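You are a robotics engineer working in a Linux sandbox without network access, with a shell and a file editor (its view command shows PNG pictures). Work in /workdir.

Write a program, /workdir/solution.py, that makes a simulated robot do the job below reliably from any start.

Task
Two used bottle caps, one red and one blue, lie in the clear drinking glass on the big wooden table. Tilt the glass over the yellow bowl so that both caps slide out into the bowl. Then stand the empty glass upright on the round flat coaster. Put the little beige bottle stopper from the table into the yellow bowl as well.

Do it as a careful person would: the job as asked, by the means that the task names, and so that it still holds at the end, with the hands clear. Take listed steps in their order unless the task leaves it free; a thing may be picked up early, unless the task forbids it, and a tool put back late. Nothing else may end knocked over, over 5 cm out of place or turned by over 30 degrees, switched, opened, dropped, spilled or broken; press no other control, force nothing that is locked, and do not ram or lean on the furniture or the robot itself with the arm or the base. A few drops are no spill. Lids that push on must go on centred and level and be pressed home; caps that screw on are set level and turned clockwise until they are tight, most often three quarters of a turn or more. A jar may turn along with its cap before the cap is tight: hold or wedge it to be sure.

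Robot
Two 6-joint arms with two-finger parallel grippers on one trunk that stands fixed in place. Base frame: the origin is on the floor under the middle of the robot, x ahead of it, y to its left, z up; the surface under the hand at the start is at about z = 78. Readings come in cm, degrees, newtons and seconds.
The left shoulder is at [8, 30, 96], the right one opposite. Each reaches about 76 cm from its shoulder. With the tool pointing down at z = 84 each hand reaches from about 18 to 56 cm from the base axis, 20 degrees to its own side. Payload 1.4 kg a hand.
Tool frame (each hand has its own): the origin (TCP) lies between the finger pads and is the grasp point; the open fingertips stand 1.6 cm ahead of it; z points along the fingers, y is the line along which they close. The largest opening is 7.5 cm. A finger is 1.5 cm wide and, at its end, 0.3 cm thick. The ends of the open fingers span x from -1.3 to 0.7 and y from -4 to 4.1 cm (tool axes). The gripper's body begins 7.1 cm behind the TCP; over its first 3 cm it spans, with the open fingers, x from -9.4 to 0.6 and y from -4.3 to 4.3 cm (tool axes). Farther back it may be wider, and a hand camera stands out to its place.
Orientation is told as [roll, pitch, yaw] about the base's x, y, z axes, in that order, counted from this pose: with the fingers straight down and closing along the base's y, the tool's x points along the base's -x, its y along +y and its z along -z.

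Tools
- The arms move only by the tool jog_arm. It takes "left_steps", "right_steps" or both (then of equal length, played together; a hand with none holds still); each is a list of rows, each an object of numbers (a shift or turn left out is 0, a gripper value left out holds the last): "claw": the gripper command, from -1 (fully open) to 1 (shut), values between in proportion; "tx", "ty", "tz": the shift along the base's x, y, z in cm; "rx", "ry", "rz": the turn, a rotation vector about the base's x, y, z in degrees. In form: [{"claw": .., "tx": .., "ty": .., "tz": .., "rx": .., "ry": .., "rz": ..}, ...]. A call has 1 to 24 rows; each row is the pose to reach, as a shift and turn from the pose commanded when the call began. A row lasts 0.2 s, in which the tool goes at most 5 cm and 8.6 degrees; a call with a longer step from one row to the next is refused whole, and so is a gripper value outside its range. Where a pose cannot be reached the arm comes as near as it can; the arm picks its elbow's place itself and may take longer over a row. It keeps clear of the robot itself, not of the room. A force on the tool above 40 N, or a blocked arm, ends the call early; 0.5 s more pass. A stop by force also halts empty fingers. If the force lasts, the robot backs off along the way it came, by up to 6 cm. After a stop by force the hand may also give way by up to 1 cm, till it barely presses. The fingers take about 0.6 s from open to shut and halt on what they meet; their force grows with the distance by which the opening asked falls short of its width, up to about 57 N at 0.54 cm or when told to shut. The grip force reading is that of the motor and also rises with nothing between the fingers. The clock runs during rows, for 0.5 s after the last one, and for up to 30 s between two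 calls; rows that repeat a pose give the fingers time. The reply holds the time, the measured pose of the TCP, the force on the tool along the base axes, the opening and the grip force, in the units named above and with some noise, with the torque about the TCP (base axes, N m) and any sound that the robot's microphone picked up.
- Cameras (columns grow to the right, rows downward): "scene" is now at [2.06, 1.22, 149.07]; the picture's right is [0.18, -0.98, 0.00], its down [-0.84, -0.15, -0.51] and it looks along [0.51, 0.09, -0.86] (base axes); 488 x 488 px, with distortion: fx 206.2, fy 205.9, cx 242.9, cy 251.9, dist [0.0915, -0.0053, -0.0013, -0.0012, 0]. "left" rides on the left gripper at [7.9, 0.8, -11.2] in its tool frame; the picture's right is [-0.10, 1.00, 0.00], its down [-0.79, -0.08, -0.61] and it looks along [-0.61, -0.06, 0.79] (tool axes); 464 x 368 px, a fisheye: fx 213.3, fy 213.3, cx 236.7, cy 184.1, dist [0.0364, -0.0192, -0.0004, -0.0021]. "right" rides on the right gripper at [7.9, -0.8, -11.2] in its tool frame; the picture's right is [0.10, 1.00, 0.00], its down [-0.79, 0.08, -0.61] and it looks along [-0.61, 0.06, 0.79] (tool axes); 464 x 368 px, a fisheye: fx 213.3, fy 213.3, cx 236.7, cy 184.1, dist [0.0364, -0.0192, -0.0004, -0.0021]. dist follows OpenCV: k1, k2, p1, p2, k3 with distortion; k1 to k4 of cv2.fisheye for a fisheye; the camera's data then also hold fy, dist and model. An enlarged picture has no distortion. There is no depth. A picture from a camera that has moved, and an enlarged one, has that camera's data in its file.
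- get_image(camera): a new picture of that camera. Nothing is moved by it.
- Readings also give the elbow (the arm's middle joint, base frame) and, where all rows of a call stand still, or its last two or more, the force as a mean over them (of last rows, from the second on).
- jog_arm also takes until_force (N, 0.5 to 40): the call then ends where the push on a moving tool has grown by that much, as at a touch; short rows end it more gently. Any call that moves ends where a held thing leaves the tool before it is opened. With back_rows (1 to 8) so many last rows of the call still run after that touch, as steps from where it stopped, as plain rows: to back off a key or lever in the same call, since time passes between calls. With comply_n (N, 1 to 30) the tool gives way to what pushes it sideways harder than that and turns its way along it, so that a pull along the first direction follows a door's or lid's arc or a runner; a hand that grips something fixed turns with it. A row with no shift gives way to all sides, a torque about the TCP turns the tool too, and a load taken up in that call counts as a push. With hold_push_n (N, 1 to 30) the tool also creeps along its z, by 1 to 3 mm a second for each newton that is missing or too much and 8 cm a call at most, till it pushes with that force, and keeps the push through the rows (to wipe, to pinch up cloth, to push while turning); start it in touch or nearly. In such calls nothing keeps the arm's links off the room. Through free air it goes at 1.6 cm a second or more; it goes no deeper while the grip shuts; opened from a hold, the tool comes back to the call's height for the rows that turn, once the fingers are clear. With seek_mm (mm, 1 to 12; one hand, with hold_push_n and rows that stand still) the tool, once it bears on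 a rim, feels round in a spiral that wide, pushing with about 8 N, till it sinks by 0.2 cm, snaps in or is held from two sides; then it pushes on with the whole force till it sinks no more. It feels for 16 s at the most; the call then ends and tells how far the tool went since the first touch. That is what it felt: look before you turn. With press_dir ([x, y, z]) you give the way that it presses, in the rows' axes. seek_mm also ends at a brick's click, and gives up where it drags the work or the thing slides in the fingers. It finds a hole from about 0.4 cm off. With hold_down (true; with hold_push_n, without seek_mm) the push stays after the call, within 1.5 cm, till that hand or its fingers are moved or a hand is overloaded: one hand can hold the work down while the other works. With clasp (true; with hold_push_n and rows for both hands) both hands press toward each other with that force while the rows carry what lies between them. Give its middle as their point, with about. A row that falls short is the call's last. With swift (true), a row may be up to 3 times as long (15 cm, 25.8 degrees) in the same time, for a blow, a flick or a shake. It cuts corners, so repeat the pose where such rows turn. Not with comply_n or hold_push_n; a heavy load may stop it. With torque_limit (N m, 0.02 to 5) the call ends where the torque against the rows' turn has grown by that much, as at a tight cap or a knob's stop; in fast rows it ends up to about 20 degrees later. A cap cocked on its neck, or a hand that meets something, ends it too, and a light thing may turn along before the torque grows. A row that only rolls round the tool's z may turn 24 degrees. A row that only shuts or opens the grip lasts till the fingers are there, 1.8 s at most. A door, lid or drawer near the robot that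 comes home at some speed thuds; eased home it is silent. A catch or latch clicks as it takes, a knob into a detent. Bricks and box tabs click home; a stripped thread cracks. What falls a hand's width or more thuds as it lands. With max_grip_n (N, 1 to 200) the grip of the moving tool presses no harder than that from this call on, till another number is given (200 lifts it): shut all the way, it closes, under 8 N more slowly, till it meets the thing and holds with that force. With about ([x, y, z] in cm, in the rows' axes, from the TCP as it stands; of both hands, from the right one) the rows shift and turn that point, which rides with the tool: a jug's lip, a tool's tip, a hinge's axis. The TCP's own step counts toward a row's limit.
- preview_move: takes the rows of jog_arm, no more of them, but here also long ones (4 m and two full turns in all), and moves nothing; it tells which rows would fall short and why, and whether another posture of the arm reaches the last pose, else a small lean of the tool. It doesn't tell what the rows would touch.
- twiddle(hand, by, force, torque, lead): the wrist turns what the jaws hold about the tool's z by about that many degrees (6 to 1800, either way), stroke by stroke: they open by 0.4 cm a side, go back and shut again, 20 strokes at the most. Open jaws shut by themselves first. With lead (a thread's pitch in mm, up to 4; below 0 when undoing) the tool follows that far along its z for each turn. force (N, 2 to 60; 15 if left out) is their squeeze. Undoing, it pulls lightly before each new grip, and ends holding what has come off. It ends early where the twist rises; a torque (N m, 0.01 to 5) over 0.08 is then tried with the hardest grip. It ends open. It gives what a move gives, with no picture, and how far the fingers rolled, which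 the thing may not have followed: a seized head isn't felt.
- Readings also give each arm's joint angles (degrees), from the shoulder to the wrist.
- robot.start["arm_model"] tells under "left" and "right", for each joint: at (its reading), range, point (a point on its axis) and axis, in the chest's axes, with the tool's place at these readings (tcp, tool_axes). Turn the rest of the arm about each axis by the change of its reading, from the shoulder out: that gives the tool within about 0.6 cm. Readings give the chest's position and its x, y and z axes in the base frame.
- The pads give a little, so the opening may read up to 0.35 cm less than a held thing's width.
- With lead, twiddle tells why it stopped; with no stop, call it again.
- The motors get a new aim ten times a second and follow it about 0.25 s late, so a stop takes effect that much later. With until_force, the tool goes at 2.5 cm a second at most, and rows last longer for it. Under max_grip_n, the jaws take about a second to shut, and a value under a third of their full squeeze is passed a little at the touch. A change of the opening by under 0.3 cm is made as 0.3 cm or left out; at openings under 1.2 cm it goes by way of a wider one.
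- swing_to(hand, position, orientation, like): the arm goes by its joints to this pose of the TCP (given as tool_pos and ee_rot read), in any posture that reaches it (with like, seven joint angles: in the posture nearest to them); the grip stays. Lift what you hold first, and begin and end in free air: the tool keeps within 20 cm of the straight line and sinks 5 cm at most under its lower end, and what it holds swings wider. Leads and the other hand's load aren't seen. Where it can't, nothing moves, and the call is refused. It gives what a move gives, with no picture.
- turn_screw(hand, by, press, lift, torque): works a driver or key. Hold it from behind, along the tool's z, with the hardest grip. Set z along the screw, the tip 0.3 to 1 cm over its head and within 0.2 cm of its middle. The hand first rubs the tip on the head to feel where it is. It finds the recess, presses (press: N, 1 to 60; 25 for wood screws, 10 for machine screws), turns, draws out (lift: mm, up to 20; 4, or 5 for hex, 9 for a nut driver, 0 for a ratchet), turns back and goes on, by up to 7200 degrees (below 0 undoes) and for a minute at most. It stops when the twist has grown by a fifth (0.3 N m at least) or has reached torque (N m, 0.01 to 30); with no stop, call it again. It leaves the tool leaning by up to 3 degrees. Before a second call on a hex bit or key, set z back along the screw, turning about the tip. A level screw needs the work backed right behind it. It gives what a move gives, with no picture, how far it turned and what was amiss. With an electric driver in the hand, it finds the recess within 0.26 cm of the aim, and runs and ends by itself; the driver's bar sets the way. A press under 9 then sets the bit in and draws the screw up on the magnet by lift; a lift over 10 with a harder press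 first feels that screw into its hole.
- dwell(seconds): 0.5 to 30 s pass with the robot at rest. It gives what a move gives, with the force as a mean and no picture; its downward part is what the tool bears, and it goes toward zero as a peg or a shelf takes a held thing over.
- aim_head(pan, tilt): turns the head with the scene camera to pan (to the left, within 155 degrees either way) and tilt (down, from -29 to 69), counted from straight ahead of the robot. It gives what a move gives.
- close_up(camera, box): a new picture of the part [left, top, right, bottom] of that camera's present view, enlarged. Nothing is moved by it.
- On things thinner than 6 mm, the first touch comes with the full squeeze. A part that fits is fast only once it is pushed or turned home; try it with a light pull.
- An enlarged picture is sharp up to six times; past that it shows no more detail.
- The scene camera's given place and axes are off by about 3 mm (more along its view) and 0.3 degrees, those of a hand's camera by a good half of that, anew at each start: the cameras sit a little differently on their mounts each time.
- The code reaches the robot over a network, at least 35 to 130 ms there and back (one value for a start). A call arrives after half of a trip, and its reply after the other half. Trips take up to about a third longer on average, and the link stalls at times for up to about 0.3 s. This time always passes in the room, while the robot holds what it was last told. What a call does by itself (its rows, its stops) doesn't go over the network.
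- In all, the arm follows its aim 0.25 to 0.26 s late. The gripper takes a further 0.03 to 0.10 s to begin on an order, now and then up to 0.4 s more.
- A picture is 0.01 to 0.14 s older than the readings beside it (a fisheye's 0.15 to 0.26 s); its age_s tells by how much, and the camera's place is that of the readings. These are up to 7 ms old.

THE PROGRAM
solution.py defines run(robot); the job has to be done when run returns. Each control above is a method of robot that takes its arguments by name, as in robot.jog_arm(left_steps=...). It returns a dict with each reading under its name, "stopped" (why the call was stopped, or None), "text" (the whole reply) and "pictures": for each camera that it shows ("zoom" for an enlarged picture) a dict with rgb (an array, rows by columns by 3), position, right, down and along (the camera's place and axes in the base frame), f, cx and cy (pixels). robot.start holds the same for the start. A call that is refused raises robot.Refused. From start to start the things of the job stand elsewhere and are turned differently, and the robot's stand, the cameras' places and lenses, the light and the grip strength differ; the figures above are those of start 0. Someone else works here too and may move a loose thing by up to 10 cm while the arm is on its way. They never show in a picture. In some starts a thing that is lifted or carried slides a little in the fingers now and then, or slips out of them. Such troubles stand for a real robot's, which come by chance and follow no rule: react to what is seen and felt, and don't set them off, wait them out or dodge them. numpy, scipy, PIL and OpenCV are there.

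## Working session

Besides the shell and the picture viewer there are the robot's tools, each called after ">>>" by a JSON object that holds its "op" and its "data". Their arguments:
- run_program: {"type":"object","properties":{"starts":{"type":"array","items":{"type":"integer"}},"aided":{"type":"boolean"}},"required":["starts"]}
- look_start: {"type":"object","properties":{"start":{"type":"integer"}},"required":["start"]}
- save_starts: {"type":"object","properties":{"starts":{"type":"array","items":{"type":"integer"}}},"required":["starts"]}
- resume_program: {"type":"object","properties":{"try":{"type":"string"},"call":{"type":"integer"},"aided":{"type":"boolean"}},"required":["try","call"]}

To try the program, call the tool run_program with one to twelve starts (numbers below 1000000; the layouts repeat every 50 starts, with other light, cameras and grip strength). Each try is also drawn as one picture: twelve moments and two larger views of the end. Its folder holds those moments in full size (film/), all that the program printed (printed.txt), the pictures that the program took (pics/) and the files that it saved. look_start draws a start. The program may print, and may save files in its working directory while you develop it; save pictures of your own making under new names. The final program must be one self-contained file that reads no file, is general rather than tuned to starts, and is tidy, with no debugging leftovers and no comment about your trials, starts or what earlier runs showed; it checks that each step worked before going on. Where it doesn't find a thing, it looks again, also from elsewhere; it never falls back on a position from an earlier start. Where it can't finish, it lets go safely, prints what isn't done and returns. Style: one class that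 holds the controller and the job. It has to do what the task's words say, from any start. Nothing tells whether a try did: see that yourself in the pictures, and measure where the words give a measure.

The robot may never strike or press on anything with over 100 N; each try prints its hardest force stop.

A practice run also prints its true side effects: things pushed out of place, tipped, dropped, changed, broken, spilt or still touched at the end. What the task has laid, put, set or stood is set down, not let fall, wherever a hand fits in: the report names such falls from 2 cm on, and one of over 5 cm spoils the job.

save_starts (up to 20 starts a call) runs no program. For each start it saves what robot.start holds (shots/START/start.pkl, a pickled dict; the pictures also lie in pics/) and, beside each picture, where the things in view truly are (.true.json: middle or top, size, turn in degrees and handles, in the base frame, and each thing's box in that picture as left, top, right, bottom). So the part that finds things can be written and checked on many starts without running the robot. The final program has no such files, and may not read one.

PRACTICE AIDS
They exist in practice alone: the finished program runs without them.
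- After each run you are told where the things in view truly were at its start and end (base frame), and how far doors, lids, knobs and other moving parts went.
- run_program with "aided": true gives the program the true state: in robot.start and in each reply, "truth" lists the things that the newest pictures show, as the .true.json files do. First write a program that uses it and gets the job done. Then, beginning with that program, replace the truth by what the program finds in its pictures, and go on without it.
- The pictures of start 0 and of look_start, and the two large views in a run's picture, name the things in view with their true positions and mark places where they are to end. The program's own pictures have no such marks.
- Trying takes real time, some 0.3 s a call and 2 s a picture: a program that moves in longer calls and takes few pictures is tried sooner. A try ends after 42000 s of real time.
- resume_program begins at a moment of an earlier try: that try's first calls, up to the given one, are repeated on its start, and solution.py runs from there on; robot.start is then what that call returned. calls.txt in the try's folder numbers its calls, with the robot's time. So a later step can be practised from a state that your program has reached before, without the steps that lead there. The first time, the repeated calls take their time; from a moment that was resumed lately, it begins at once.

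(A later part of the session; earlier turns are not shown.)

```bash
cd /workdir && ls && wc -l main.py && sed -n 1,420p main.py
```

```text
body.py
devbase.py
devwrap.py
edit1.py
edit2.py
ends.py
fr.pkl
gd.pkl
gdata.py
gf.pkl
gfit.py
hf.pkl
lib.py
main.py
main_v1.py
main_v2.py
mk.sh
mont.py
pics
reg.py
runs
scan.py
shots
show.py
slide.py
solution.py
start0
summ.py
t1.py
t10.py
t11.py
t12.py
t13.py
t14.py
t15.py
t16.py
t17.py
t18.py
t19.py
t2.py
t20.py
t21.py
t22.py
t23.py
t24.py
t3.py
t4.py
t5.py
t6.py
t7.py
t8.py
t9.py
v
1145 main.py
"""Pour two bottle caps from a glass into a bowl, stand the glass on a coaster and
put a cork into the bowl.

The head camera finds the things and maps the grain of the table top. Matching a
hand camera's picture with that map tells where the hand truly is. Poses are 4 x 4
matrices in the base frame, lengths are in cm and angles in degrees.
"""
import functools
import itertools

import cv2
import numpy as np
from scipy.optimize import least_squares
from scipy.spatial.transform import Rotation

HANDS = ("left", "right")
CAPS = ("red cap", "blue cap")
TABLE = 78.0
# Things as solids of revolution: radius at the foot, radius at the top, height.
SOLIDS = {
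    "glass": (2.5, 3.35, 9.3),
    "bowl": (4.4, 7.35, 6.1),
    "coaster": (4.7, 4.7, 0.6),
    "cork": (1.1, 1.1, 3.8),
    **dict.fromkeys(CAPS, (1.55, 1.55, 0.6)),
}
BOWL_FLOOR = 0.45
# The colour class of each opaque thing.
COLOUR = {"bowl": "yellow", "coaster": "tan", "cork": "tan", "red cap": "red", "blue cap": "blue"}
# The least score at which a thing counts as found.
FOUND = {"glass": 0.33, "bowl": 0.3, "coaster": 0.4, "cork": 0.55, **dict.fromkeys(CAPS, 0.45)}
OPENING = 7.5
PARKED = np.array([-35.0, 0.0, 70.0, 60.0, 90.0, 0.0])
# How far each joint trails its command; and, for each cm of the tool's lever about it,
# how much farther it trails and how far it sags under the glass.
FRICTION = np.array([0.2, 0.0, 0.2, 0.35, 0.2, 0.25])
DRAG = np.array([0.0, 0.015, 0.006, 0.004, 0.034, 0.0])
SAG = np.array([0.0, 0.009, 0.012, 0.063, 0.067, 0.0])
# The map of the table top: its corner, the side of a cell and its size in cells.
MAP_CORNER, CELL, MAP_SIZE = np.array([15.0, -70.0]), 0.125, (720, 1120)


# ---------------------------------------------------------------- geometry

def shift(x=0.0, y=0.0, z=0.0):
    pose = np.eye(4)
    pose[:3, 3] = x, y, z
    return pose


def turn(axis, angle):
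    """The turn about the x, y or z axis."""
    i, j = {"x": (1, 2), "y": (2, 0), "z": (0, 1)}[axis]
    pose = np.eye(4)
    pose[i, i] = pose[j, j] = np.cos(np.radians(angle))
    pose[j, i] = np.sin(np.radians(angle))
    pose[i, j] = -pose[j, i]
    return pose


def apply(pose, points):
    return np.asarray(points, float) @ pose[:3, :3].T + pose[:3, 3]


def difference(start, end):
    """The shift and the rotation vector that lead from one pose to another."""
    spin = Rotation.from_matrix(end[:3, :3] @ start[:3, :3].T).as_rotvec(degrees=True)
    return np.r_[end[:3, 3] - start[:3, 3], spin]


def displaced(pose, change):
    """The pose, shifted and turned about its own origin."""
    result = pose.copy()
    result[:3, 3] += change[:3]
    result[:3, :3] = Rotation.from_rotvec(change[3:], degrees=True).as_matrix() @ pose[:3, :3]
    return result


def as_row(change):
    return dict(zip(("tx", "ty", "tz", "rx", "ry", "rz"), change.tolist()))


def row_count(change, step, angle):
    return int(max(np.linalg.norm(change[:3]) / step, np.linalg.norm(change[3:]) / angle)) + 1


def tilt_of(pose):
    return np.degrees(np.arccos(np.clip(pose[2, 2], -1, 1)))


@functools.lru_cache(maxsize=None)
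def solid_points(name, rings=2, count=24):
    """Points on the wall of a thing that stands at the origin."""
    foot, top, height = SOLIDS[name]
    angle = np.linspace(0, 2 * np.pi, count, endpoint=False)
    return np.vstack([
        np.c_[r * np.cos(angle), r * np.sin(angle), np.full(count, z)]
        for r, z in zip(np.linspace(foot, top, rings), np.linspace(0, height, rings))])


def lying_points(name, direction):
    """Points on the wall of a cylinder that lies on the origin, with its axis in this direction."""
    radius, _, height = SOLIDS[name]
    return apply(shift(z=radius) @ turn("z", direction) @ turn("y", 90) @ shift(z=-height / 2), solid_points(name))


@functools.lru_cache(maxsize=None)
def hand_points(gap):
    """Points on the fingers, the gripper's body and the camera, in the tool frame."""
    points = []
    for z in np.linspace(1.6, -7.1, 10):
        edge = np.interp(-z, [-1.6, 2.5, 3.6, 4.5, 5.8], [-0.6, -3.9, -6.0, -8.0, -8.9])
        thick = np.interp(-z, [-1.6, 5.8], [0.3, 2.7])
        across = np.linspace(edge, 0.7, int((0.7 - edge) / 1.5) + 2)
        faces = [gap / 2, -gap / 2, gap / 2 + thick, -gap / 2 - thick]
        points += itertools.product(across, faces, [z])
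    points += itertools.product(np.linspace(-9.4, 0.6, 7), np.linspace(-4.3, 4.3, 7), [-7.1, -9.0])
    points += [(-4.4 + 3.2 * np.cos(a), 3.2 * np.sin(a), z)
               for a in np.arange(10) * np.pi / 5 for z in np.arange(-10.0, -21.0, -2.0)]
    points += itertools.product(np.arange(-1.0, 8.0, 1.5), [-1.0, 1.0], [-11.3, -12.7])
    points += itertools.product([6.9, 8.6, 10.3], [-2.1, 0.0, 2.1], [-10.5, -12.1, -13.7])
    return np.array(points)


def distance_to(name, place, points):
    """Signed distance of points from a standing thing; the bowl is hollow."""
    foot, top, height = SOLIDS[name]
    r = np.hypot(points[:, 0] - place[0], points[:, 1] - place[1])
    z = points[:, 2] - place[2]
    if name == "bowl":
        along = np.clip(((r - foot) * (top - foot) + z * height) / ((top - foot) ** 2 + height ** 2), 0, 1)
        return np.hypot(r - foot - along * (top - foot), z - along * height) - 0.3
    out, over = r - top, z - height
    return np.where((out > 0) & (over > 0), np.hypot(out, over), np.maximum(out, over))


# ---------------------------------------------------------------- pictures

def camera_pose(picture):
    pose = shift(*picture["position"])
    axes = np.column_stack([picture[key] for key in ("right", "down", "along")])
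    pose[:3, :3] = Rotation.from_matrix(axes).as_matrix()
    return pose


def project(picture, points):
    """Pixels of points of the base frame; those far off the lens's axis get -1."""
    local = apply(np.linalg.inv(picture["pose"]), points)
    x, y, z = local[..., 0], local[..., 1], local[..., 2]
    visible = z > 0.4 * np.linalg.norm(local, axis=-1)
    u, v = x / np.maximum(z, 1e-3), y / np.maximum(z, 1e-3)
    r2 = u * u + v * v + 1e-12
    if picture.get("model") == "fisheye":
        angle = np.arctan(np.sqrt(r2))
        gain = angle * np.polyval([*picture["dist"][::-1], 1], angle ** 2) / np.sqrt(r2)
        u, v = u * gain, v * gain
    elif picture.get("model") == "radial":
        k1, k2, p1, p2, k3 = picture["dist"]
        gain = np.polyval([k3, k2, k1, 1], r2)
        u, v = (u * gain + 2 * p1 * u * v + p2 * (r2 + 2 * u * u),
                v * gain + p1 * (r2 + 2 * v * v) + 2 * p2 * u * v)
    pixels = np.stack([picture["cx"] + picture["f"] * u,
                       picture["cy"] + picture.get("fy", picture["f"]) * v], -1)
    return np.where(visible[..., None], pixels, -1.0)


def level_grid(corner, size, z, cell=CELL):
    x, y = np.meshgrid(*[c + cell * np.arange(n) for c, n in zip(corner, size)], indexing="ij")
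    return np.dstack([x, y, np.full_like(x, z)])


def sample(picture, layer, points):
    """The values of a picture's layer at a grid of points; zero where it doesn't reach."""
    pixels = project(picture, points).astype(np.float32)
    return cv2.remap(layer.astype(np.float32), pixels[..., 0], pixels[..., 1], cv2.INTER_LINEAR)


def through(picture, points, z):
    """Where the camera's rays through points meet the level z."""
    eye = picture["pose"][:3, 3]
    rays = np.asarray(points, float) - eye
    return eye + rays * (z - eye[2]) / np.minimum(rays[..., 2:], -1e-3)


def silhouette(picture, points):
    """The mask of the pixels that the hull of these points covers."""
    pixels = project(picture, points)
    mask = np.zeros(picture["rgb"].shape[:2], np.uint8)
    pixels = pixels[(pixels != -1).any(axis=1)]
    if len(pixels):
        cv2.fillConvexPoly(mask, cv2.convexHull(pixels.round().astype(np.int32)), 1)
    return mask > 0


def layers(picture):
    """Brightness and colour classes, taken relative to the wood in the same picture."""
    rgb = cv2.GaussianBlur(picture["rgb"].astype(np.float32), (0, 0), 0.9) + 4
    warm, sallow = np.log(rgb[..., 0] / rgb[..., 1]), np.log(rgb[..., 1] / rgb[..., 2])
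    lit = rgb.max(axis=2) > 45
    likely = lit & (warm > 0.15) & (sallow < 0.8 * warm + 0.08) & (sallow > -0.1)
    usual = [np.median(a[likely]) if likely.sum() > 500 else b for a, b in ((warm, 0.37), (sallow, 0.2))]
    warm, sallow = warm - usual[0], sallow - usual[1]
    yellow = sallow - 0.6 * warm
    grey = np.log(picture["rgb"].astype(np.float32) @ np.float32([0.3, 0.5, 0.2]) + 8)
    return {
        "grey": grey,
        "wood": lit & (abs(yellow) < 0.135) & (warm > -0.22) & (warm < 0.3),
        "tan": (yellow >= 0.135) & (yellow < 0.48) & (warm > -0.27) & (rgb[..., 0] > 30),
        "yellow": lit & (yellow >= 0.42) & (warm > -0.3),
        "red": lit & (warm > 0.33) & (sallow < 0.5 * warm - 0.12),
        "blue": lit & (warm + sallow < -0.95),
    }


def grain(grey, valid):
    """The fine pattern of the wood with even contrast."""
    weight = valid.astype(np.float32)

    def blur(values, sigma):
        return (cv2.GaussianBlur(values * weight, (0, 0), sigma)
                / (cv2.GaussianBlur(weight, (0, 0), sigma) + 1e-4))

    detail = blur(grey, 0.9) - blur(grey, 7)
    return np.clip(detail / (np.sqrt(blur(detail ** 2, 14)) + 0.004), -3, 3) * weight


def peak(scores):
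    """The best score and its place in cells, interpolated."""
    _, best, _, (j, i) = cv2.minMaxLoc(scores)
    place = np.array([i, j], float)
    if not (0 < i < scores.shape[0] - 1 and 0 < j < scores.shape[1] - 1):
        return 0.0, place
    for k, (a, b) in enumerate([(scores[i - 1, j], scores[i + 1, j]), (scores[i, j - 1], scores[i, j + 1])]):
        place[k] += (b - a) / (2 * (2 * best - a - b) + 1e-9)
    return best, place


def outline_kernels(offsets, band):
    """Two sets of weights: for a band just inside the hull of these points and one just outside."""
    half = int((abs(offsets).max() + band) / CELL) + 2
    hull = cv2.convexHull((offsets[:, ::-1] / CELL * 4 + half * 4 + 1.5).round().astype(np.int32))
    body = cv2.fillConvexPoly(np.zeros((8 * half + 4,) * 2, np.uint8), hull, 1)
    depth = (cv2.distanceTransform(body, cv2.DIST_L2, 5)
             - cv2.distanceTransform(1 - body, cv2.DIST_L2, 5)) * CELL / 4
    bands = (depth > 0) & (depth < band), (depth <= 0) & (depth > -band)
    return [cv2.resize(np.float32(16 * b / b.sum()), (2 * half + 1,) * 2, interpolation=cv2.INTER_AREA)
            for b in bands]


def find_outline(picture, colour, points, centre, reach):
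    """Score and place of the solid, given by points about its foot, that fits a colour's outline best."""
    evidence = 2 * np.float32(picture[colour]) - (
        picture[colour] | picture["wood"] | picture["tan"] | picture["yellow"])
    level = TABLE + points[:, 2].max() * 0.6
    place = np.r_[centre[:2], TABLE]
    for radius in (reach, 2.0):
        anchor = through(picture, place + [0, 0, level - TABLE], level)[:2]
        offsets = through(picture, place + points, level)[:, :2] - anchor
        if abs(offsets).max() > 25:
            return 0.0, place
        kernels = outline_kernels(offsets, 0.9 if abs(points[:, :2]).max() > 3 else 0.5)
        cells = int(radius / CELL)
        margin = cells + len(kernels[0]) // 2
        seen = sample(picture, evidence, level_grid(anchor - margin * CELL, [2 * margin + 1] * 2, level))
        inside, outside = [cv2.matchTemplate(seen, kernel, cv2.TM_CCORR) for kernel in kernels]
        score, at = peak(np.minimum((inside - outside) / 2, np.minimum(inside, -outside) + 0.15))
        place = place + [*(at - cells) * CELL, 0]
    return score, place


def find_rim(picture, centre, reach):
    """Score and place of the standing glass, from the thin dark ring of its rim."""
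    _, radius, height = SOLIDS["glass"]
    cells, half = int(reach / CELL), int(radius / CELL) + 4
    grid = level_grid(centre[:2] - (cells + half) * CELL, [2 * (cells + half) + 1] * 2, TABLE + height)
    grey = sample(picture, picture["grey"], grid)
    dark = cv2.morphologyEx(grey, cv2.MORPH_BLACKHAT, cv2.getStructuringElement(cv2.MORPH_ELLIPSE, (7, 7)))
    off = abs(np.hypot(*np.mgrid[-half:half + 1, -half:half + 1]) * CELL - (radius - 0.11))
    ring, beside = np.exp(-(off / 0.1) ** 2), np.exp(-((off - 0.42) / 0.1) ** 2)
    kernel = (ring / ring.sum() - beside / beside.sum()).astype(np.float32)
    score, at = peak(cv2.matchTemplate(np.clip(dark / 0.35, 0, 1), kernel, cv2.TM_CCORR))
    return score, np.r_[centre[:2] + (at - cells) * CELL, TABLE]


def find(picture, name, centre, reach):
    """Score (1 for a perfect fit), place and direction of a thing; the direction is None unless it lies."""
    if name == "glass":
        return (*find_rim(picture, centre, reach), None)
    best = (*find_outline(picture, COLOUR[name], solid_points(name), centre, reach), None)
    if name == "cork":
        for direction in range(0, 180, 15):
            score, place = find_outline(picture, COLOUR[name], lying_points(name, direction), centre, reach)
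            if score - 0.03 > best[0]:
                best = (score - 0.03, place, direction)
    return best


def line_directions(grey):
    """For each pixel the direction of the edge or thin line there, as a vector of twice its angle."""
    def slope(sigma, dx, dy, scale):
        return cv2.Sobel(cv2.GaussianBlur(grey, (0, 0), sigma), cv2.CV_32F, dx, dy, scale=scale)

    x, y = slope(0.7, 1, 0, 0.125), slope(0.7, 0, 1, 0.125)
    xx, yy, xy = slope(0.9, 2, 0, 0.25), slope(0.9, 0, 2, 0.25), slope(0.9, 1, 1, 0.25)
    field = 0
    for parts, noise in (([y * y - x * x, -2 * x * y, x * x + y * y], 0.008),
                         ([yy * yy - xx * xx, -2 * xy * (xx + yy), xx * xx + yy * yy + 2 * xy * xy], 0.006)):
        tensor = cv2.GaussianBlur(np.dstack(parts), (0, 0), 0.7)
        field = field + tensor[..., :2] / (tensor[..., 2:] + noise ** 2) / 2
    return field


@functools.lru_cache(maxsize=None)
def glass_lines():
    """Short strokes on and beside the walls and rim of a glass seen along x, and their weights."""
    def wall(side, out, z):
        radius = np.interp(z, [0.5, 4.2, 9.3], [2.5, 2.93, 3.25]) + out
        return -0.15 * radius, side * radius, z

    def rim(up, angle):
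        return 3.27 * np.cos(angle), 3.27 * np.sin(angle), 9.4 + up

    strokes = [(wall(side, out, z), wall(side, out, z + 0.1), weight / 36)
               for side in (-1, 1) for z in np.linspace(0.6, 8.8, 12)
               for out, weight in ((-0.25, 0.5), (0.0, 0.5), (0.4, -1.0))]
    strokes += [(rim(up, angle), rim(up, angle + 0.03), weight / 48)
                for half in (0, np.pi) for angle in half + np.linspace(-1.1, 1.1, 8)
                for up, weight in ((-0.4, -0.5), (0.0, 1.0), (0.4, -0.5))]
    return np.array([stroke[:2] for stroke in strokes]), np.array([stroke[2] for stroke in strokes])


def glass_is_at(picture, place):
    """Whether a view from the side shows the glass's outline at place, and no better one around it."""
    strokes, weights = glass_lines()
    field, eye = line_directions(picture["grey"]), picture["pose"][:2, 3]
    distance = np.linalg.norm(place[:2] - eye)
    bearing = np.degrees(np.arctan2(*(place[:2] - eye)[::-1]))
    farther = np.arange(max(12.0 - distance, -10.0), 10.0, 0.6)
    ray = strokes + np.outer(distance + farther, [1, 0, 0])[:, None, None]
    best, there = 0.25, False
    for swing in np.arange(-32.0, 32.1, 0.5):
        pixels = project(picture, apply(shift(*eye, TABLE) @ turn("z", bearing + swing), ray)).astype(np.float32)
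        seen = cv2.remap(field, pixels[:, :, 0].copy(), None, cv2.INTER_LINEAR)
        angle = 2 * np.arctan2(*(pixels[:, :, 1] - pixels[:, :, 0]).T[::-1]).T
        scores = (seen[..., 0] * np.cos(angle) + seen[..., 1] * np.sin(angle)) @ weights
        if scores.max() > best:
            best = scores.max()
            there = abs(np.radians(swing)) * distance < 0.7 and abs(farther[scores.argmax()]) < 2.3
    return there


def area_within(picture, colour, mask, z):
    """The area in square cm of the largest solid patch of a colour within a mask, taken to lie at level z."""
    count, labels = cv2.connectedComponents(
        cv2.morphologyEx(np.uint8(picture[colour] & mask), cv2.MORPH_OPEN, np.ones((3, 3))))
    largest = max([(labels == k).sum() for k in range(1, count)] + [0])
    return largest * ((picture["pose"][2, 3] - z) / picture["f"]) ** 2


def match_grain(pattern, picture, search, step):
    """Pairs of table points, as a picture places them and as the map has them, with scores."""
    eye = picture["pose"][:3, 3]
    height, half = eye[2] - TABLE, 16
    middle = (eye[:2] + 8 * picture["pose"][:2, 2] - MAP_CORNER) / CELL
    extent = min(30, 2.4 * height + 6) / CELL
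    low = np.clip(middle - extent, 0, MAP_SIZE).astype(int)
    high = np.clip(middle + extent, 0, MAP_SIZE).astype(int)
    if (high - low).min() < 2 * (half + search):
        return np.zeros((0, 7))
    grid = level_grid(MAP_CORNER + low * CELL, high - low, TABLE)
    valid = sample(picture, cv2.erode(picture["wood"].astype(np.uint8), np.ones((5, 5))), grid) > 0.99
    valid &= np.linalg.norm(grid - eye, axis=2) < 3.4 * height
    seen = grain(sample(picture, picture["grey"], grid), valid)
    known = np.pad(pattern, search)[low[0]:, low[1]:]
    pairs = []
    for i, j in itertools.product(*[range(half, n - half, step) for n in seen.shape]):
        patch = np.s_[i - half:i + half + 1, j - half:j + half + 1]
        if valid[patch].mean() > 0.75:
            window = known[i - half:i + half + 1 + 2 * search, j - half:j + half + 1 + 2 * search]
            score, at = peak(cv2.matchTemplate(window, seen[patch], cv2.TM_CCORR_NORMED))
            if score > 0.3:
                pairs.append([*grid[i, j], *(grid[i, j] + [*(at - search) * CELL, 0]), score])
    return np.reshape(pairs, (-1, 7))


def fit_camera(picture, pairs, tolerance):
    """The camera's pose that most pairs agree with, and how many do."""
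    start = picture["pose"]
    local = apply(np.linalg.inv(start), pairs[:, :3])
    score = pairs[:, 6]

    def misses(change):
        pose = displaced(start, change)
        return (through({"pose": pose}, apply(pose, local), TABLE) - pairs[:, 3:6])[:, :2]

    base = misses(np.zeros(6))
    slope = np.stack([(misses(0.01 * e) - base) / 0.01 for e in np.eye(6)], -1)
    prior = np.array([0.06] * 3 + [0.025] * 3)
    random, guesses = np.random.default_rng(0), []
    for _ in range(300):
        chosen = random.choice(len(pairs), 3, replace=False)
        a = slope[chosen].reshape(-1, 6)
        guesses.append(-np.linalg.solve(a.T @ a + np.diag(prior ** 2), a.T @ base[chosen].ravel()))
    guess = max(guesses, key=lambda g: score @ np.exp(-((base + slope @ g) ** 2).sum(1) / tolerance ** 2))
    change = least_squares(lambda c: np.r_[(misses(c) * score[:, None]).ravel(), 0.1 * prior * c],
                           guess, loss="cauchy", f_scale=tolerance / 4).x
    return displaced(start, change), int((np.linalg.norm(misses(change), axis=1) < tolerance).sum())


def register(pattern, picture):
    """The true pose of the camera that took a picture of the table, or None."""
    for nod in (0, 4, -4, 8, -8):
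        trial = dict(picture, pose=picture["pose"] @ turn("x", nod))
        for search, step, tolerance in ((28, 14, 0.5), (12, 14, 0.3), (5, 11, 0.2)):
            pairs = match_grain(pattern, trial, search, step)
            if len(pairs) < 8:
                break
            trial["pose"], agreeing = fit_camera(trial, pairs, tolerance)
        else:
            if agreeing >= max(14, 0.6 * len(pairs)):
```

```bash
cd /workdir && sed -n 420,800p main.py
```

```text
            if agreeing >= max(14, 0.6 * len(pairs)):
                return trial["pose"]
    return None


def upright_hold(pitch, height, ahead):
    """The pose in the tool frame of a standing thing that a hand takes from behind.

    The fingers point down by pitch, and the thing's axis passes `ahead` of the TCP at `height`.
    """
    return np.linalg.inv(shift(z=height) @ turn("y", 90 + pitch) @ shift(z=-ahead))


def station(pose, way):
    """The tool's pose moved by (ahead, left, up), where ahead is the way that the hand faces."""
    return shift(*turn("z", facing(pose))[:3, :3] @ way) @ pose


def facing(pose):
    return np.degrees(np.arctan2(-pose[0, 1], pose[1, 1]))


# The ways to hold a thing, the best first.
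HOLDS = {
    "glass": [upright_hold(33, 4.2, 0.5), upright_hold(40, 3.6, 0.9), upright_hold(27, 5.5, 0.4)],
    "cork": [upright_hold(pitch, 2.4, 0.4) for pitch in (68, 58, 80, 49)],
    **dict.fromkeys(CAPS, [upright_hold(pitch, height, 1.4) for pitch, height in ((80, 0.4), (68, 0.5), (56, 0.6))]),
}
LYING_HOLDS = [upright_hold(pitch, 1.1, 1.0) for pitch in (68, 58, 80, 50)]
# Stations of the hand about the pose in which it grips or lets go.
WAYS = {
    "glass": {"above": (-9, 0, 10), "before": (-9.5, 0, 3), "close": (-6, 0, 1.8), "near": (-3.5, 0, 1),
              "over": (0, 0, 2.5), "lifted": (-1, 0, 8), "at": (0, 0, 0)},
    **dict.fromkeys(("cork", *CAPS), {"above": (-2, 0, 11), "before": (0, 0, 7), "close": (0, 0, 4),
                                      "near": (0, 0, 2.5), "over": (0, 0, 2), "at": (0, 0, 0)}),
}
# Opening around a thing, the grip's force, and the widths between which it is in the fingers.
GRIPS = {"glass": (OPENING, 40, 5.0, 6.9), "cork": (5.2, 20, 1.5, 4.2), **dict.fromkeys(CAPS, (5.0, 10, 2.2, 3.6))}
# The tilt at which the caps lie safe, and how far short of the bowl's middle the lip stays.
POUR_START, POUR_LEAD = 58, 3.0


class Job:
    """The controller of the two arms, and the job done with it."""

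    def __init__(self, robot):
        self.robot = robot
        self.state = robot.start
        self.arm = {hand: self.measure_arm(hand) for hand in HANDS}
        self.command = {hand: self.joints(hand) for hand in HANDS}
        self.heading = {hand: np.zeros(6) for hand in HANDS}
        self.trim = {hand: np.zeros(6) for hand in HANDS}
        self.error = {hand: np.zeros(6) for hand in HANDS}
        self.held = {hand: None for hand in HANDS}
        self.hold = {hand: np.eye(4) for hand in HANDS}
        self.width = {hand: 0.0 for hand in HANDS}
        self.places = {}
        self.lying = {}
        self.in_bowl = set()
        self.emptied = False
        self.view = None
        self.pattern = None

    # ------------------------------------------------------------ kinematics

    def measure_arm(self, hand):
        """Link lengths and joint ranges, from the arm's model."""
        model = self.state["arm_model"][hand]
        at = np.delete(model["at"], 2)
        base, shoulder, elbow, wrist, swivel, roll = np.delete(model["point"], 2, axis=0)
        pointing = np.array(model["axis"][6])
        centre = roll + pointing * ((swivel - roll) @ pointing)
        forearm = wrist - elbow
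        return {
            "side": 1 if hand == "left" else -1,
            "base": np.r_[base[:2], shoulder[2]] + self.state["chest position"],
            "lengths": [np.linalg.norm((shoulder - base)[:2]), np.linalg.norm(elbow - shoulder),
                        np.linalg.norm(forearm), np.linalg.norm(centre - wrist)],
            "bend": at[1] + at[2] - np.degrees(np.arctan2(np.linalg.norm(forearm[:2]), forearm[2])),
            "tool": np.array(model["tool_axes"]) @ (model["tcp"] - centre),
            "range": np.delete(model["range"], 2, axis=0).T,
        }

    def chain(self, hand, q):
        """The poses of the elbow, the two wrist joints and the tool at these joint angles."""
        arm = self.arm[hand]
        offset, upper, fore, link = arm["lengths"]
        elbow = (shift(*arm["base"]) @ turn("z", -arm["side"] * q[0]) @ shift(offset)
                 @ turn("y", q[1]) @ shift(z=upper))
        wrist = elbow @ turn("y", q[2] - arm["bend"]) @ shift(z=fore)
        swivel = wrist @ turn("y", q[3] + arm["bend"]) @ shift(z=link)
        tool = (swivel @ turn("x", arm["side"] * (90 - q[4])) @ turn("z", -arm["side"] * q[5])
                @ shift(*arm["tool"]))
        return elbow, wrist, swivel, tool

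    def pose_at(self, hand, q):
        """Where the tool truly is when the joints read q."""
        return displaced(self.chain(hand, q)[3], self.error[hand])

    def solve(self, hand, pose, margin=0.5):
        """The joint readings that bring the tool truly to pose, or None."""
        arm = self.arm[hand]
        offset, upper, fore, link = arm["lengths"]
        pose = displaced(pose, -self.error[hand])
        centre = apply(pose, -arm["tool"]) - arm["base"]
        azimuth = np.degrees(np.arctan2(centre[1], centre[0]))
        m = turn("z", -azimuth) @ pose
        pitch = (np.arctan2(m[0, 2], m[2, 2]) + np.pi / 4) % (2 * np.pi) - np.pi / 4
        out = np.hypot(*centre[:2]) - offset - link * np.sin(pitch)
        up = centre[2] - link * np.cos(pitch)
        cosine = (out ** 2 + up ** 2 - upper ** 2 - fore ** 2) / (2 * upper * fore)
        if abs(cosine) > np.cos(np.radians(6 + 3 * margin)):
            return None
        fold = np.arccos(cosine)
        q2 = np.degrees(np.arctan2(out, up) - np.arctan2(fore * np.sin(fold), upper + fore * cosine))
        q3 = np.degrees(fold) + arm["bend"]
        q = np.array([-arm["side"] * azimuth, q2, q3, np.degrees(pitch) - q2 - q3,
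                      90 + arm["side"] * np.degrees(np.arcsin(np.clip(m[1, 2], -1, 1))),
                      -arm["side"] * np.degrees(np.arctan2(m[1, 0], m[1, 1]))])
        return q if self.leeway(hand, q) >= margin else None

    def leeway(self, hand, q):
        low, high = self.arm[hand]["range"]
        return min((q - low).min(), (high - q).min())

    def joints(self, hand):
        return np.delete(self.state[hand + "_joint angles"], 2)

    def read_pose(self, hand):
        roll, pitch, yaw = self.state[hand + "_ee_rot"]
        return (shift(*self.state[hand + "_tool_pos"]) @ turn("z", yaw) @ turn("y", pitch)
                @ turn("x", roll) @ turn("y", 180))

    def pose(self, hand):
        return displaced(self.read_pose(hand), self.error[hand])

    def gap(self, hand):
        return self.state[hand + "_finger_gap"]

    # ------------------------------------------------------------ motion

    def jog(self, hand, commands, gap=None, **options):
        """Send joint angles as rows of tool poses; a stop or a lost load ends the step."""
        for first in range(0, len(commands), 24):
            start = self.chain(hand, self.command[hand])[3]
            poses = [self.chain(hand, q)[3] for q in commands[first:first + 24]]
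            claw = {} if gap is None else {"claw": float(1 - 2 * gap / OPENING)}
            rows = [dict(as_row(difference(start, pose)), **claw) for pose in poses]
            self.state = self.robot.jog_arm(**{hand + "_steps": rows}, **options)
            self.command[hand] = commands[first + len(rows) - 1]
            miss = difference(poses[-1], self.read_pose(hand))
            halted = self.state["stopped"] or np.linalg.norm(miss[:3]) > 5 or np.linalg.norm(miss[3:]) > 12
            if halted or "out of reach" in self.state["text"]:
                self.command[hand] = self.joints(hand)
                self.heading[hand], self.trim[hand] = np.zeros(6), np.zeros(6)
            if self.held[hand] and self.gap(hand) < self.width[hand] - 1.2:
                name, self.held[hand] = self.held[hand], None
                raise RuntimeError(f"the {name} slipped out of the {hand} hand")
            if halted:
                raise RuntimeError(f"the {hand} arm was held up: {self.state['stopped'] or 'it left its path'}")

    def lead(self, hand, q):
        """By how much the command has to lead joint readings, for friction and sag."""
        height = self.chain(hand, q)[3][2, 3]
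        levers = np.array([self.chain(hand, q + np.degrees(0.01) * e)[3][2, 3] - height for e in np.eye(6)]) / 0.01
        sag = SAG * levers * (self.held[hand] == "glass")
        return self.trim[hand] + sag + (FRICTION + DRAG * abs(levers)) * self.heading[hand]

    def follow(self, hand, path, gap=None):
        """Go through joint readings."""
        low, high = self.arm[hand]["range"]
        last, commands = self.joints(hand), [self.command[hand]]
        for q in path:
            moving = abs(q - last) > 0.12
            self.heading[hand] = np.where(moving, np.sign(q - last), self.heading[hand])
            last = np.where(moving, q, last)
            aim = np.clip(q + self.lead(hand, q), low + 0.2, high - 0.2)
            change = difference(self.chain(hand, commands[-1])[3], self.chain(hand, aim)[3])
            commands += list(np.linspace(commands[-1], aim, row_count(change, 4.4, 7.6) + 1)[1:])
        self.jog(hand, commands[1:] + commands[-1:], gap)

    def through_poses(self, hand, poses, gap=None):
        path = [self.solve(hand, pose) for pose in poses]
        if any(q is None for q in path):
            raise RuntimeError(f"a pose is out of the {hand} arm's reach")
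        self.follow(hand, path, gap)

    def line(self, hand, goal, step=1.5, gap=None):
        """Move the tool on a straight line."""
        start = self.pose(hand)
        change = difference(start, goal)
        shares = np.linspace(0, 1, row_count(change, step, 3 * step) + 1)[1:]
        self.through_poses(hand, [displaced(start, change * s) for s in shares], gap)

    def settle(self, hand, goal, tolerance):
        """Take out what friction has left between the readings and the goal."""
        for _ in range(4):
            miss = difference(self.pose(hand), goal)
            target = self.solve(hand, goal)
            if target is None or (np.linalg.norm(miss[:3]) < tolerance and np.linalg.norm(miss[3:]) < 1.5):
                return
            short = target - self.joints(hand)
            self.trim[hand] = np.clip(self.trim[hand] + 0.8 * short * (abs(short) > 0.12), -1.2, 1.2)
            self.follow(hand, [target])

    def align(self, hand, goal, tolerance=0.2):
        """Bring the tool to a pose near by, going by what the hand's camera last showed."""
        miss = difference(self.pose(hand), goal)
        if np.linalg.norm(miss[:3]) > 0.5 or np.linalg.norm(miss[3:]) > 2:
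            self.line(hand, goal, 0.8)
        self.settle(hand, goal, tolerance)

    def arc(self, hand, start, goal):
        """A path by the joints that stays clear of the things and above the bowl's rim."""
        ends = min(self.headroom(hand, q) for q in (start, goal))
        samples = [self.chain(hand, q)[3] for q in np.linspace(start, goal, 13)]
        count = sum(row_count(12 * difference(a, b), 2.6, 5) for a, b in zip(samples, samples[1:])) // 12
        shares = (1 - np.cos(np.linspace(0, np.pi, count + 3)[1:])) / 2
        for rise in range(0, 25, 4):
            path = [start + (goal - start) * s + np.array([0, -rise, 0, 0, 0, 0]) * np.sin(np.pi * s)
                    for s in shares]
            if min(self.headroom(hand, q) for q in path) >= min(ends - 0.3, 2.0):
                break
        return path

    def travel(self, hand, goal, gap=None):
        """Go by the joints to a pose in free air."""
        target = self.solve(hand, goal)
        if target is None:
            raise RuntimeError(f"a pose is out of the {hand} arm's reach")
        self.trim[hand] = np.zeros(6)
        self.follow(hand, self.arc(hand, self.joints(hand), target), gap)

    def rise(self, hand):
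        """Lift the hand and its load above the things, drawing back where the reach ends."""
        pose = self.pose(hand)
        lift = TABLE + SOLIDS["bowl"][2] + 2.5 - apply(pose, self.load_points(hand))[:, 2].min()
        if lift > 0.5:
            inward = self.arm[hand]["base"][:2] - pose[:2, 3]
            for back in (0, 2, 4, 7):
                goal = shift(*inward * back / np.linalg.norm(inward), lift) @ pose
                if self.solve(hand, goal, 1.5) is not None:
                    return self.line(hand, goal, 1.2)

    def park(self, hand):
        """Take the arm out of the head camera's view of the table."""
        if abs(self.joints(hand) - PARKED).max() > 5:
            self.rise(hand)
            self.trim[hand] = np.zeros(6)
            self.follow(hand, self.arc(hand, self.joints(hand), PARKED))

    def set_fingers(self, hand, gap, **options):
        self.jog(hand, [self.command[hand]] * 3, gap, **options)

    # ------------------------------------------------------------ clearance

    def load_points(self, hand):
        """Points on the hand and on what it holds, in the tool frame."""
        if not self.held[hand]:
            return hand_points(OPENING)
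        return np.vstack([hand_points(round(self.width[hand], 1)),
                          apply(self.hold[hand], solid_points(self.held[hand], 6, 16))])

    def clearance(self, points, without=()):
        """The least distance of points from the things on the table."""
        return min([distance_to(name, place, points).min()
                    for name, place in self.places.items() if name not in without] + [20.0])

    def headroom(self, hand, q):
        points = apply(self.pose_at(hand, q), self.load_points(hand))
        return min(self.clearance(points, [self.held[hand]]), points[:, 2].min() - TABLE - SOLIDS["bowl"][2])

    # ------------------------------------------------------------ seeing

    def prepared(self, picture):
        return dict(picture, pose=camera_pose(picture), **layers(picture))

    def close_up(self, centre, radius):
        """An enlarged picture of the head camera that shows a place and so much around it."""
        corners = [np.array(centre) + [x, y, 0] for x in (-radius, radius) for y in (-radius, radius)]
        pixels = project(self.view, corners)
        rows, columns = self.view["rgb"].shape[:2]
        side = int(np.clip(np.ptp(pixels, axis=0).max(), 60, min(rows, columns)))
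        middle = (pixels.min(axis=0) + pixels.max(axis=0)) / 2
        left, top = np.clip(middle - side / 2, 0, [columns - side, rows - side]).astype(int).tolist()
        reply = self.robot.close_up(camera="scene", box=[left, top, left + side, top + side])
        return self.prepared(reply["pictures"]["zoom"])

    def survey(self):
        """With the arms out of the way, map the table's grain and find the things."""
        for hand in HANDS:
            self.park(hand)
        if self.view is None:
            self.state = self.robot.aim_head(pan=0, tilt=55)
            self.view = self.prepared(self.robot.get_image(camera="scene")["pictures"]["scene"])
        centres = [np.array([52.0, y, TABLE]) for y in (32, 0, -32)]
        pictures = [self.close_up(centre, 23) for centre in centres]
        grid = level_grid(MAP_CORNER, MAP_SIZE, TABLE)
        seen = [sample(p, cv2.erode(p["wood"].astype(np.uint8), np.ones((5, 5))), grid) > 0.99 for p in pictures]
        total = sum(grain(sample(p, p["grey"], grid), valid) for p, valid in zip(pictures, seen))
        self.pattern = (total / np.maximum(sum(seen), 1)).astype(np.float32)
        self.places, self.lying, self.in_bowl = {}, {}, set()
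        self.take_stock(pictures, centres)
        if self.missing():
            self.search()

    def missing(self):
        """The things that are neither seen nor held."""
        known = {*self.places, *self.in_bowl, *self.held.values(), *(() if self.emptied else CAPS)}
        return [name for name in SOLIDS if name not in known]

    def take_stock(self, pictures, centres):
        """Note where these pictures show the missing things: on the table, in the bowl or in the glass."""
        for name in self.missing():
            if "bowl" in self.places and name in ("cork", *CAPS) and any(self.bowl_shows(p, name) for p in pictures):
                self.in_bowl.add(name)
                continue
            score, place, direction = max((find(p, name, c, 32) for p, c in zip(pictures, centres)),
                                          key=lambda found: found[0])
            if score < FOUND[name]:
                continue
            if name in CAPS and np.linalg.norm(place - self.places.get("glass", np.inf)) < 3.0:
                self.emptied = False
            else:
                self.places[name], self.lying[name] = place, direction

    def bowl_shows(self, picture, name):
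        """Whether a patch of the thing's colour lies within the bowl's rim and over its floor."""
        foot, top = np.split(solid_points("bowl"), 2)
        mask = silhouette(picture, self.places["bowl"] + top * [0.93, 0.93, 1])
        mask &= silhouette(picture, self.places["bowl"] + np.vstack([foot, foot + [0, 0, 3]]) * [1.1, 1.1, 1])
        return area_within(picture, COLOUR[name], mask, TABLE) > (1.5 if name == "cork" else 0.3)

    def search(self):
        """Look for missing things from above, with the hands' cameras."""
        for hand in HANDS:
            for azimuth in (0, -25, -50, 20):
                if self.missing() and not self.held[hand]:
                    frame = shift(*self.arm[hand]["base"]) @ turn("z", azimuth * self.arm[hand]["side"])
                    self.travel(hand, frame @ shift(42, 0, 2) @ turn("y", 170), OPENING)
                    picture = self.sight(hand)
                    if picture["sure"]:
                        self.take_stock([picture], [apply(frame, [48, 0, 0])])
            self.park(hand)

    def sight(self, hand):
        """Take a picture with the hand's camera and learn from it where the hand truly is."""
        picture = self.prepared(self.robot.get_image(camera=hand)["pictures"][hand])
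        read = self.read_pose(hand)
        mount = np.linalg.inv(read) @ picture["pose"]
        picture["pose"] = self.pose(hand) @ mount
        found = register(self.pattern, picture)
        picture["sure"] = False
        if found is not None:
            error = difference(read, found @ np.linalg.inv(mount))
            if np.linalg.norm(error[:3]) < 4 and np.linalg.norm(error[3:]) < 14:
                self.error[hand] = error
                picture.update(pose=found, sure=True)
        return picture

    def look(self, hand, name):
        """The place and direction of a thing now, by the hand's camera or the head's; or None."""
        last = self.places[name]
        picture = self.sight(hand)
        if picture["sure"] and name != "glass":
            score, *found = find(picture, name, last, 12)
            if score > FOUND[name]:
                return found
        score, *found = find(self.close_up(last + [0, 0, SOLIDS[name][2] / 2], 14), name, last, 12)
        if score > FOUND[name]:
            return found
        return (last, None) if name == "glass" and glass_is_at(picture, last) else None

    def follow_up(self, hand, name, way, hidden):
        """Look for a thing from a station and note its place; tell whether a new plan is needed.

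        `hidden` gathers the stations from which it can't be seen though it has not moved.
        """
        last, lay = self.places[name], self.lying[name]
        found = self.look(hand, name)
        if found is None and way not in hidden:
```

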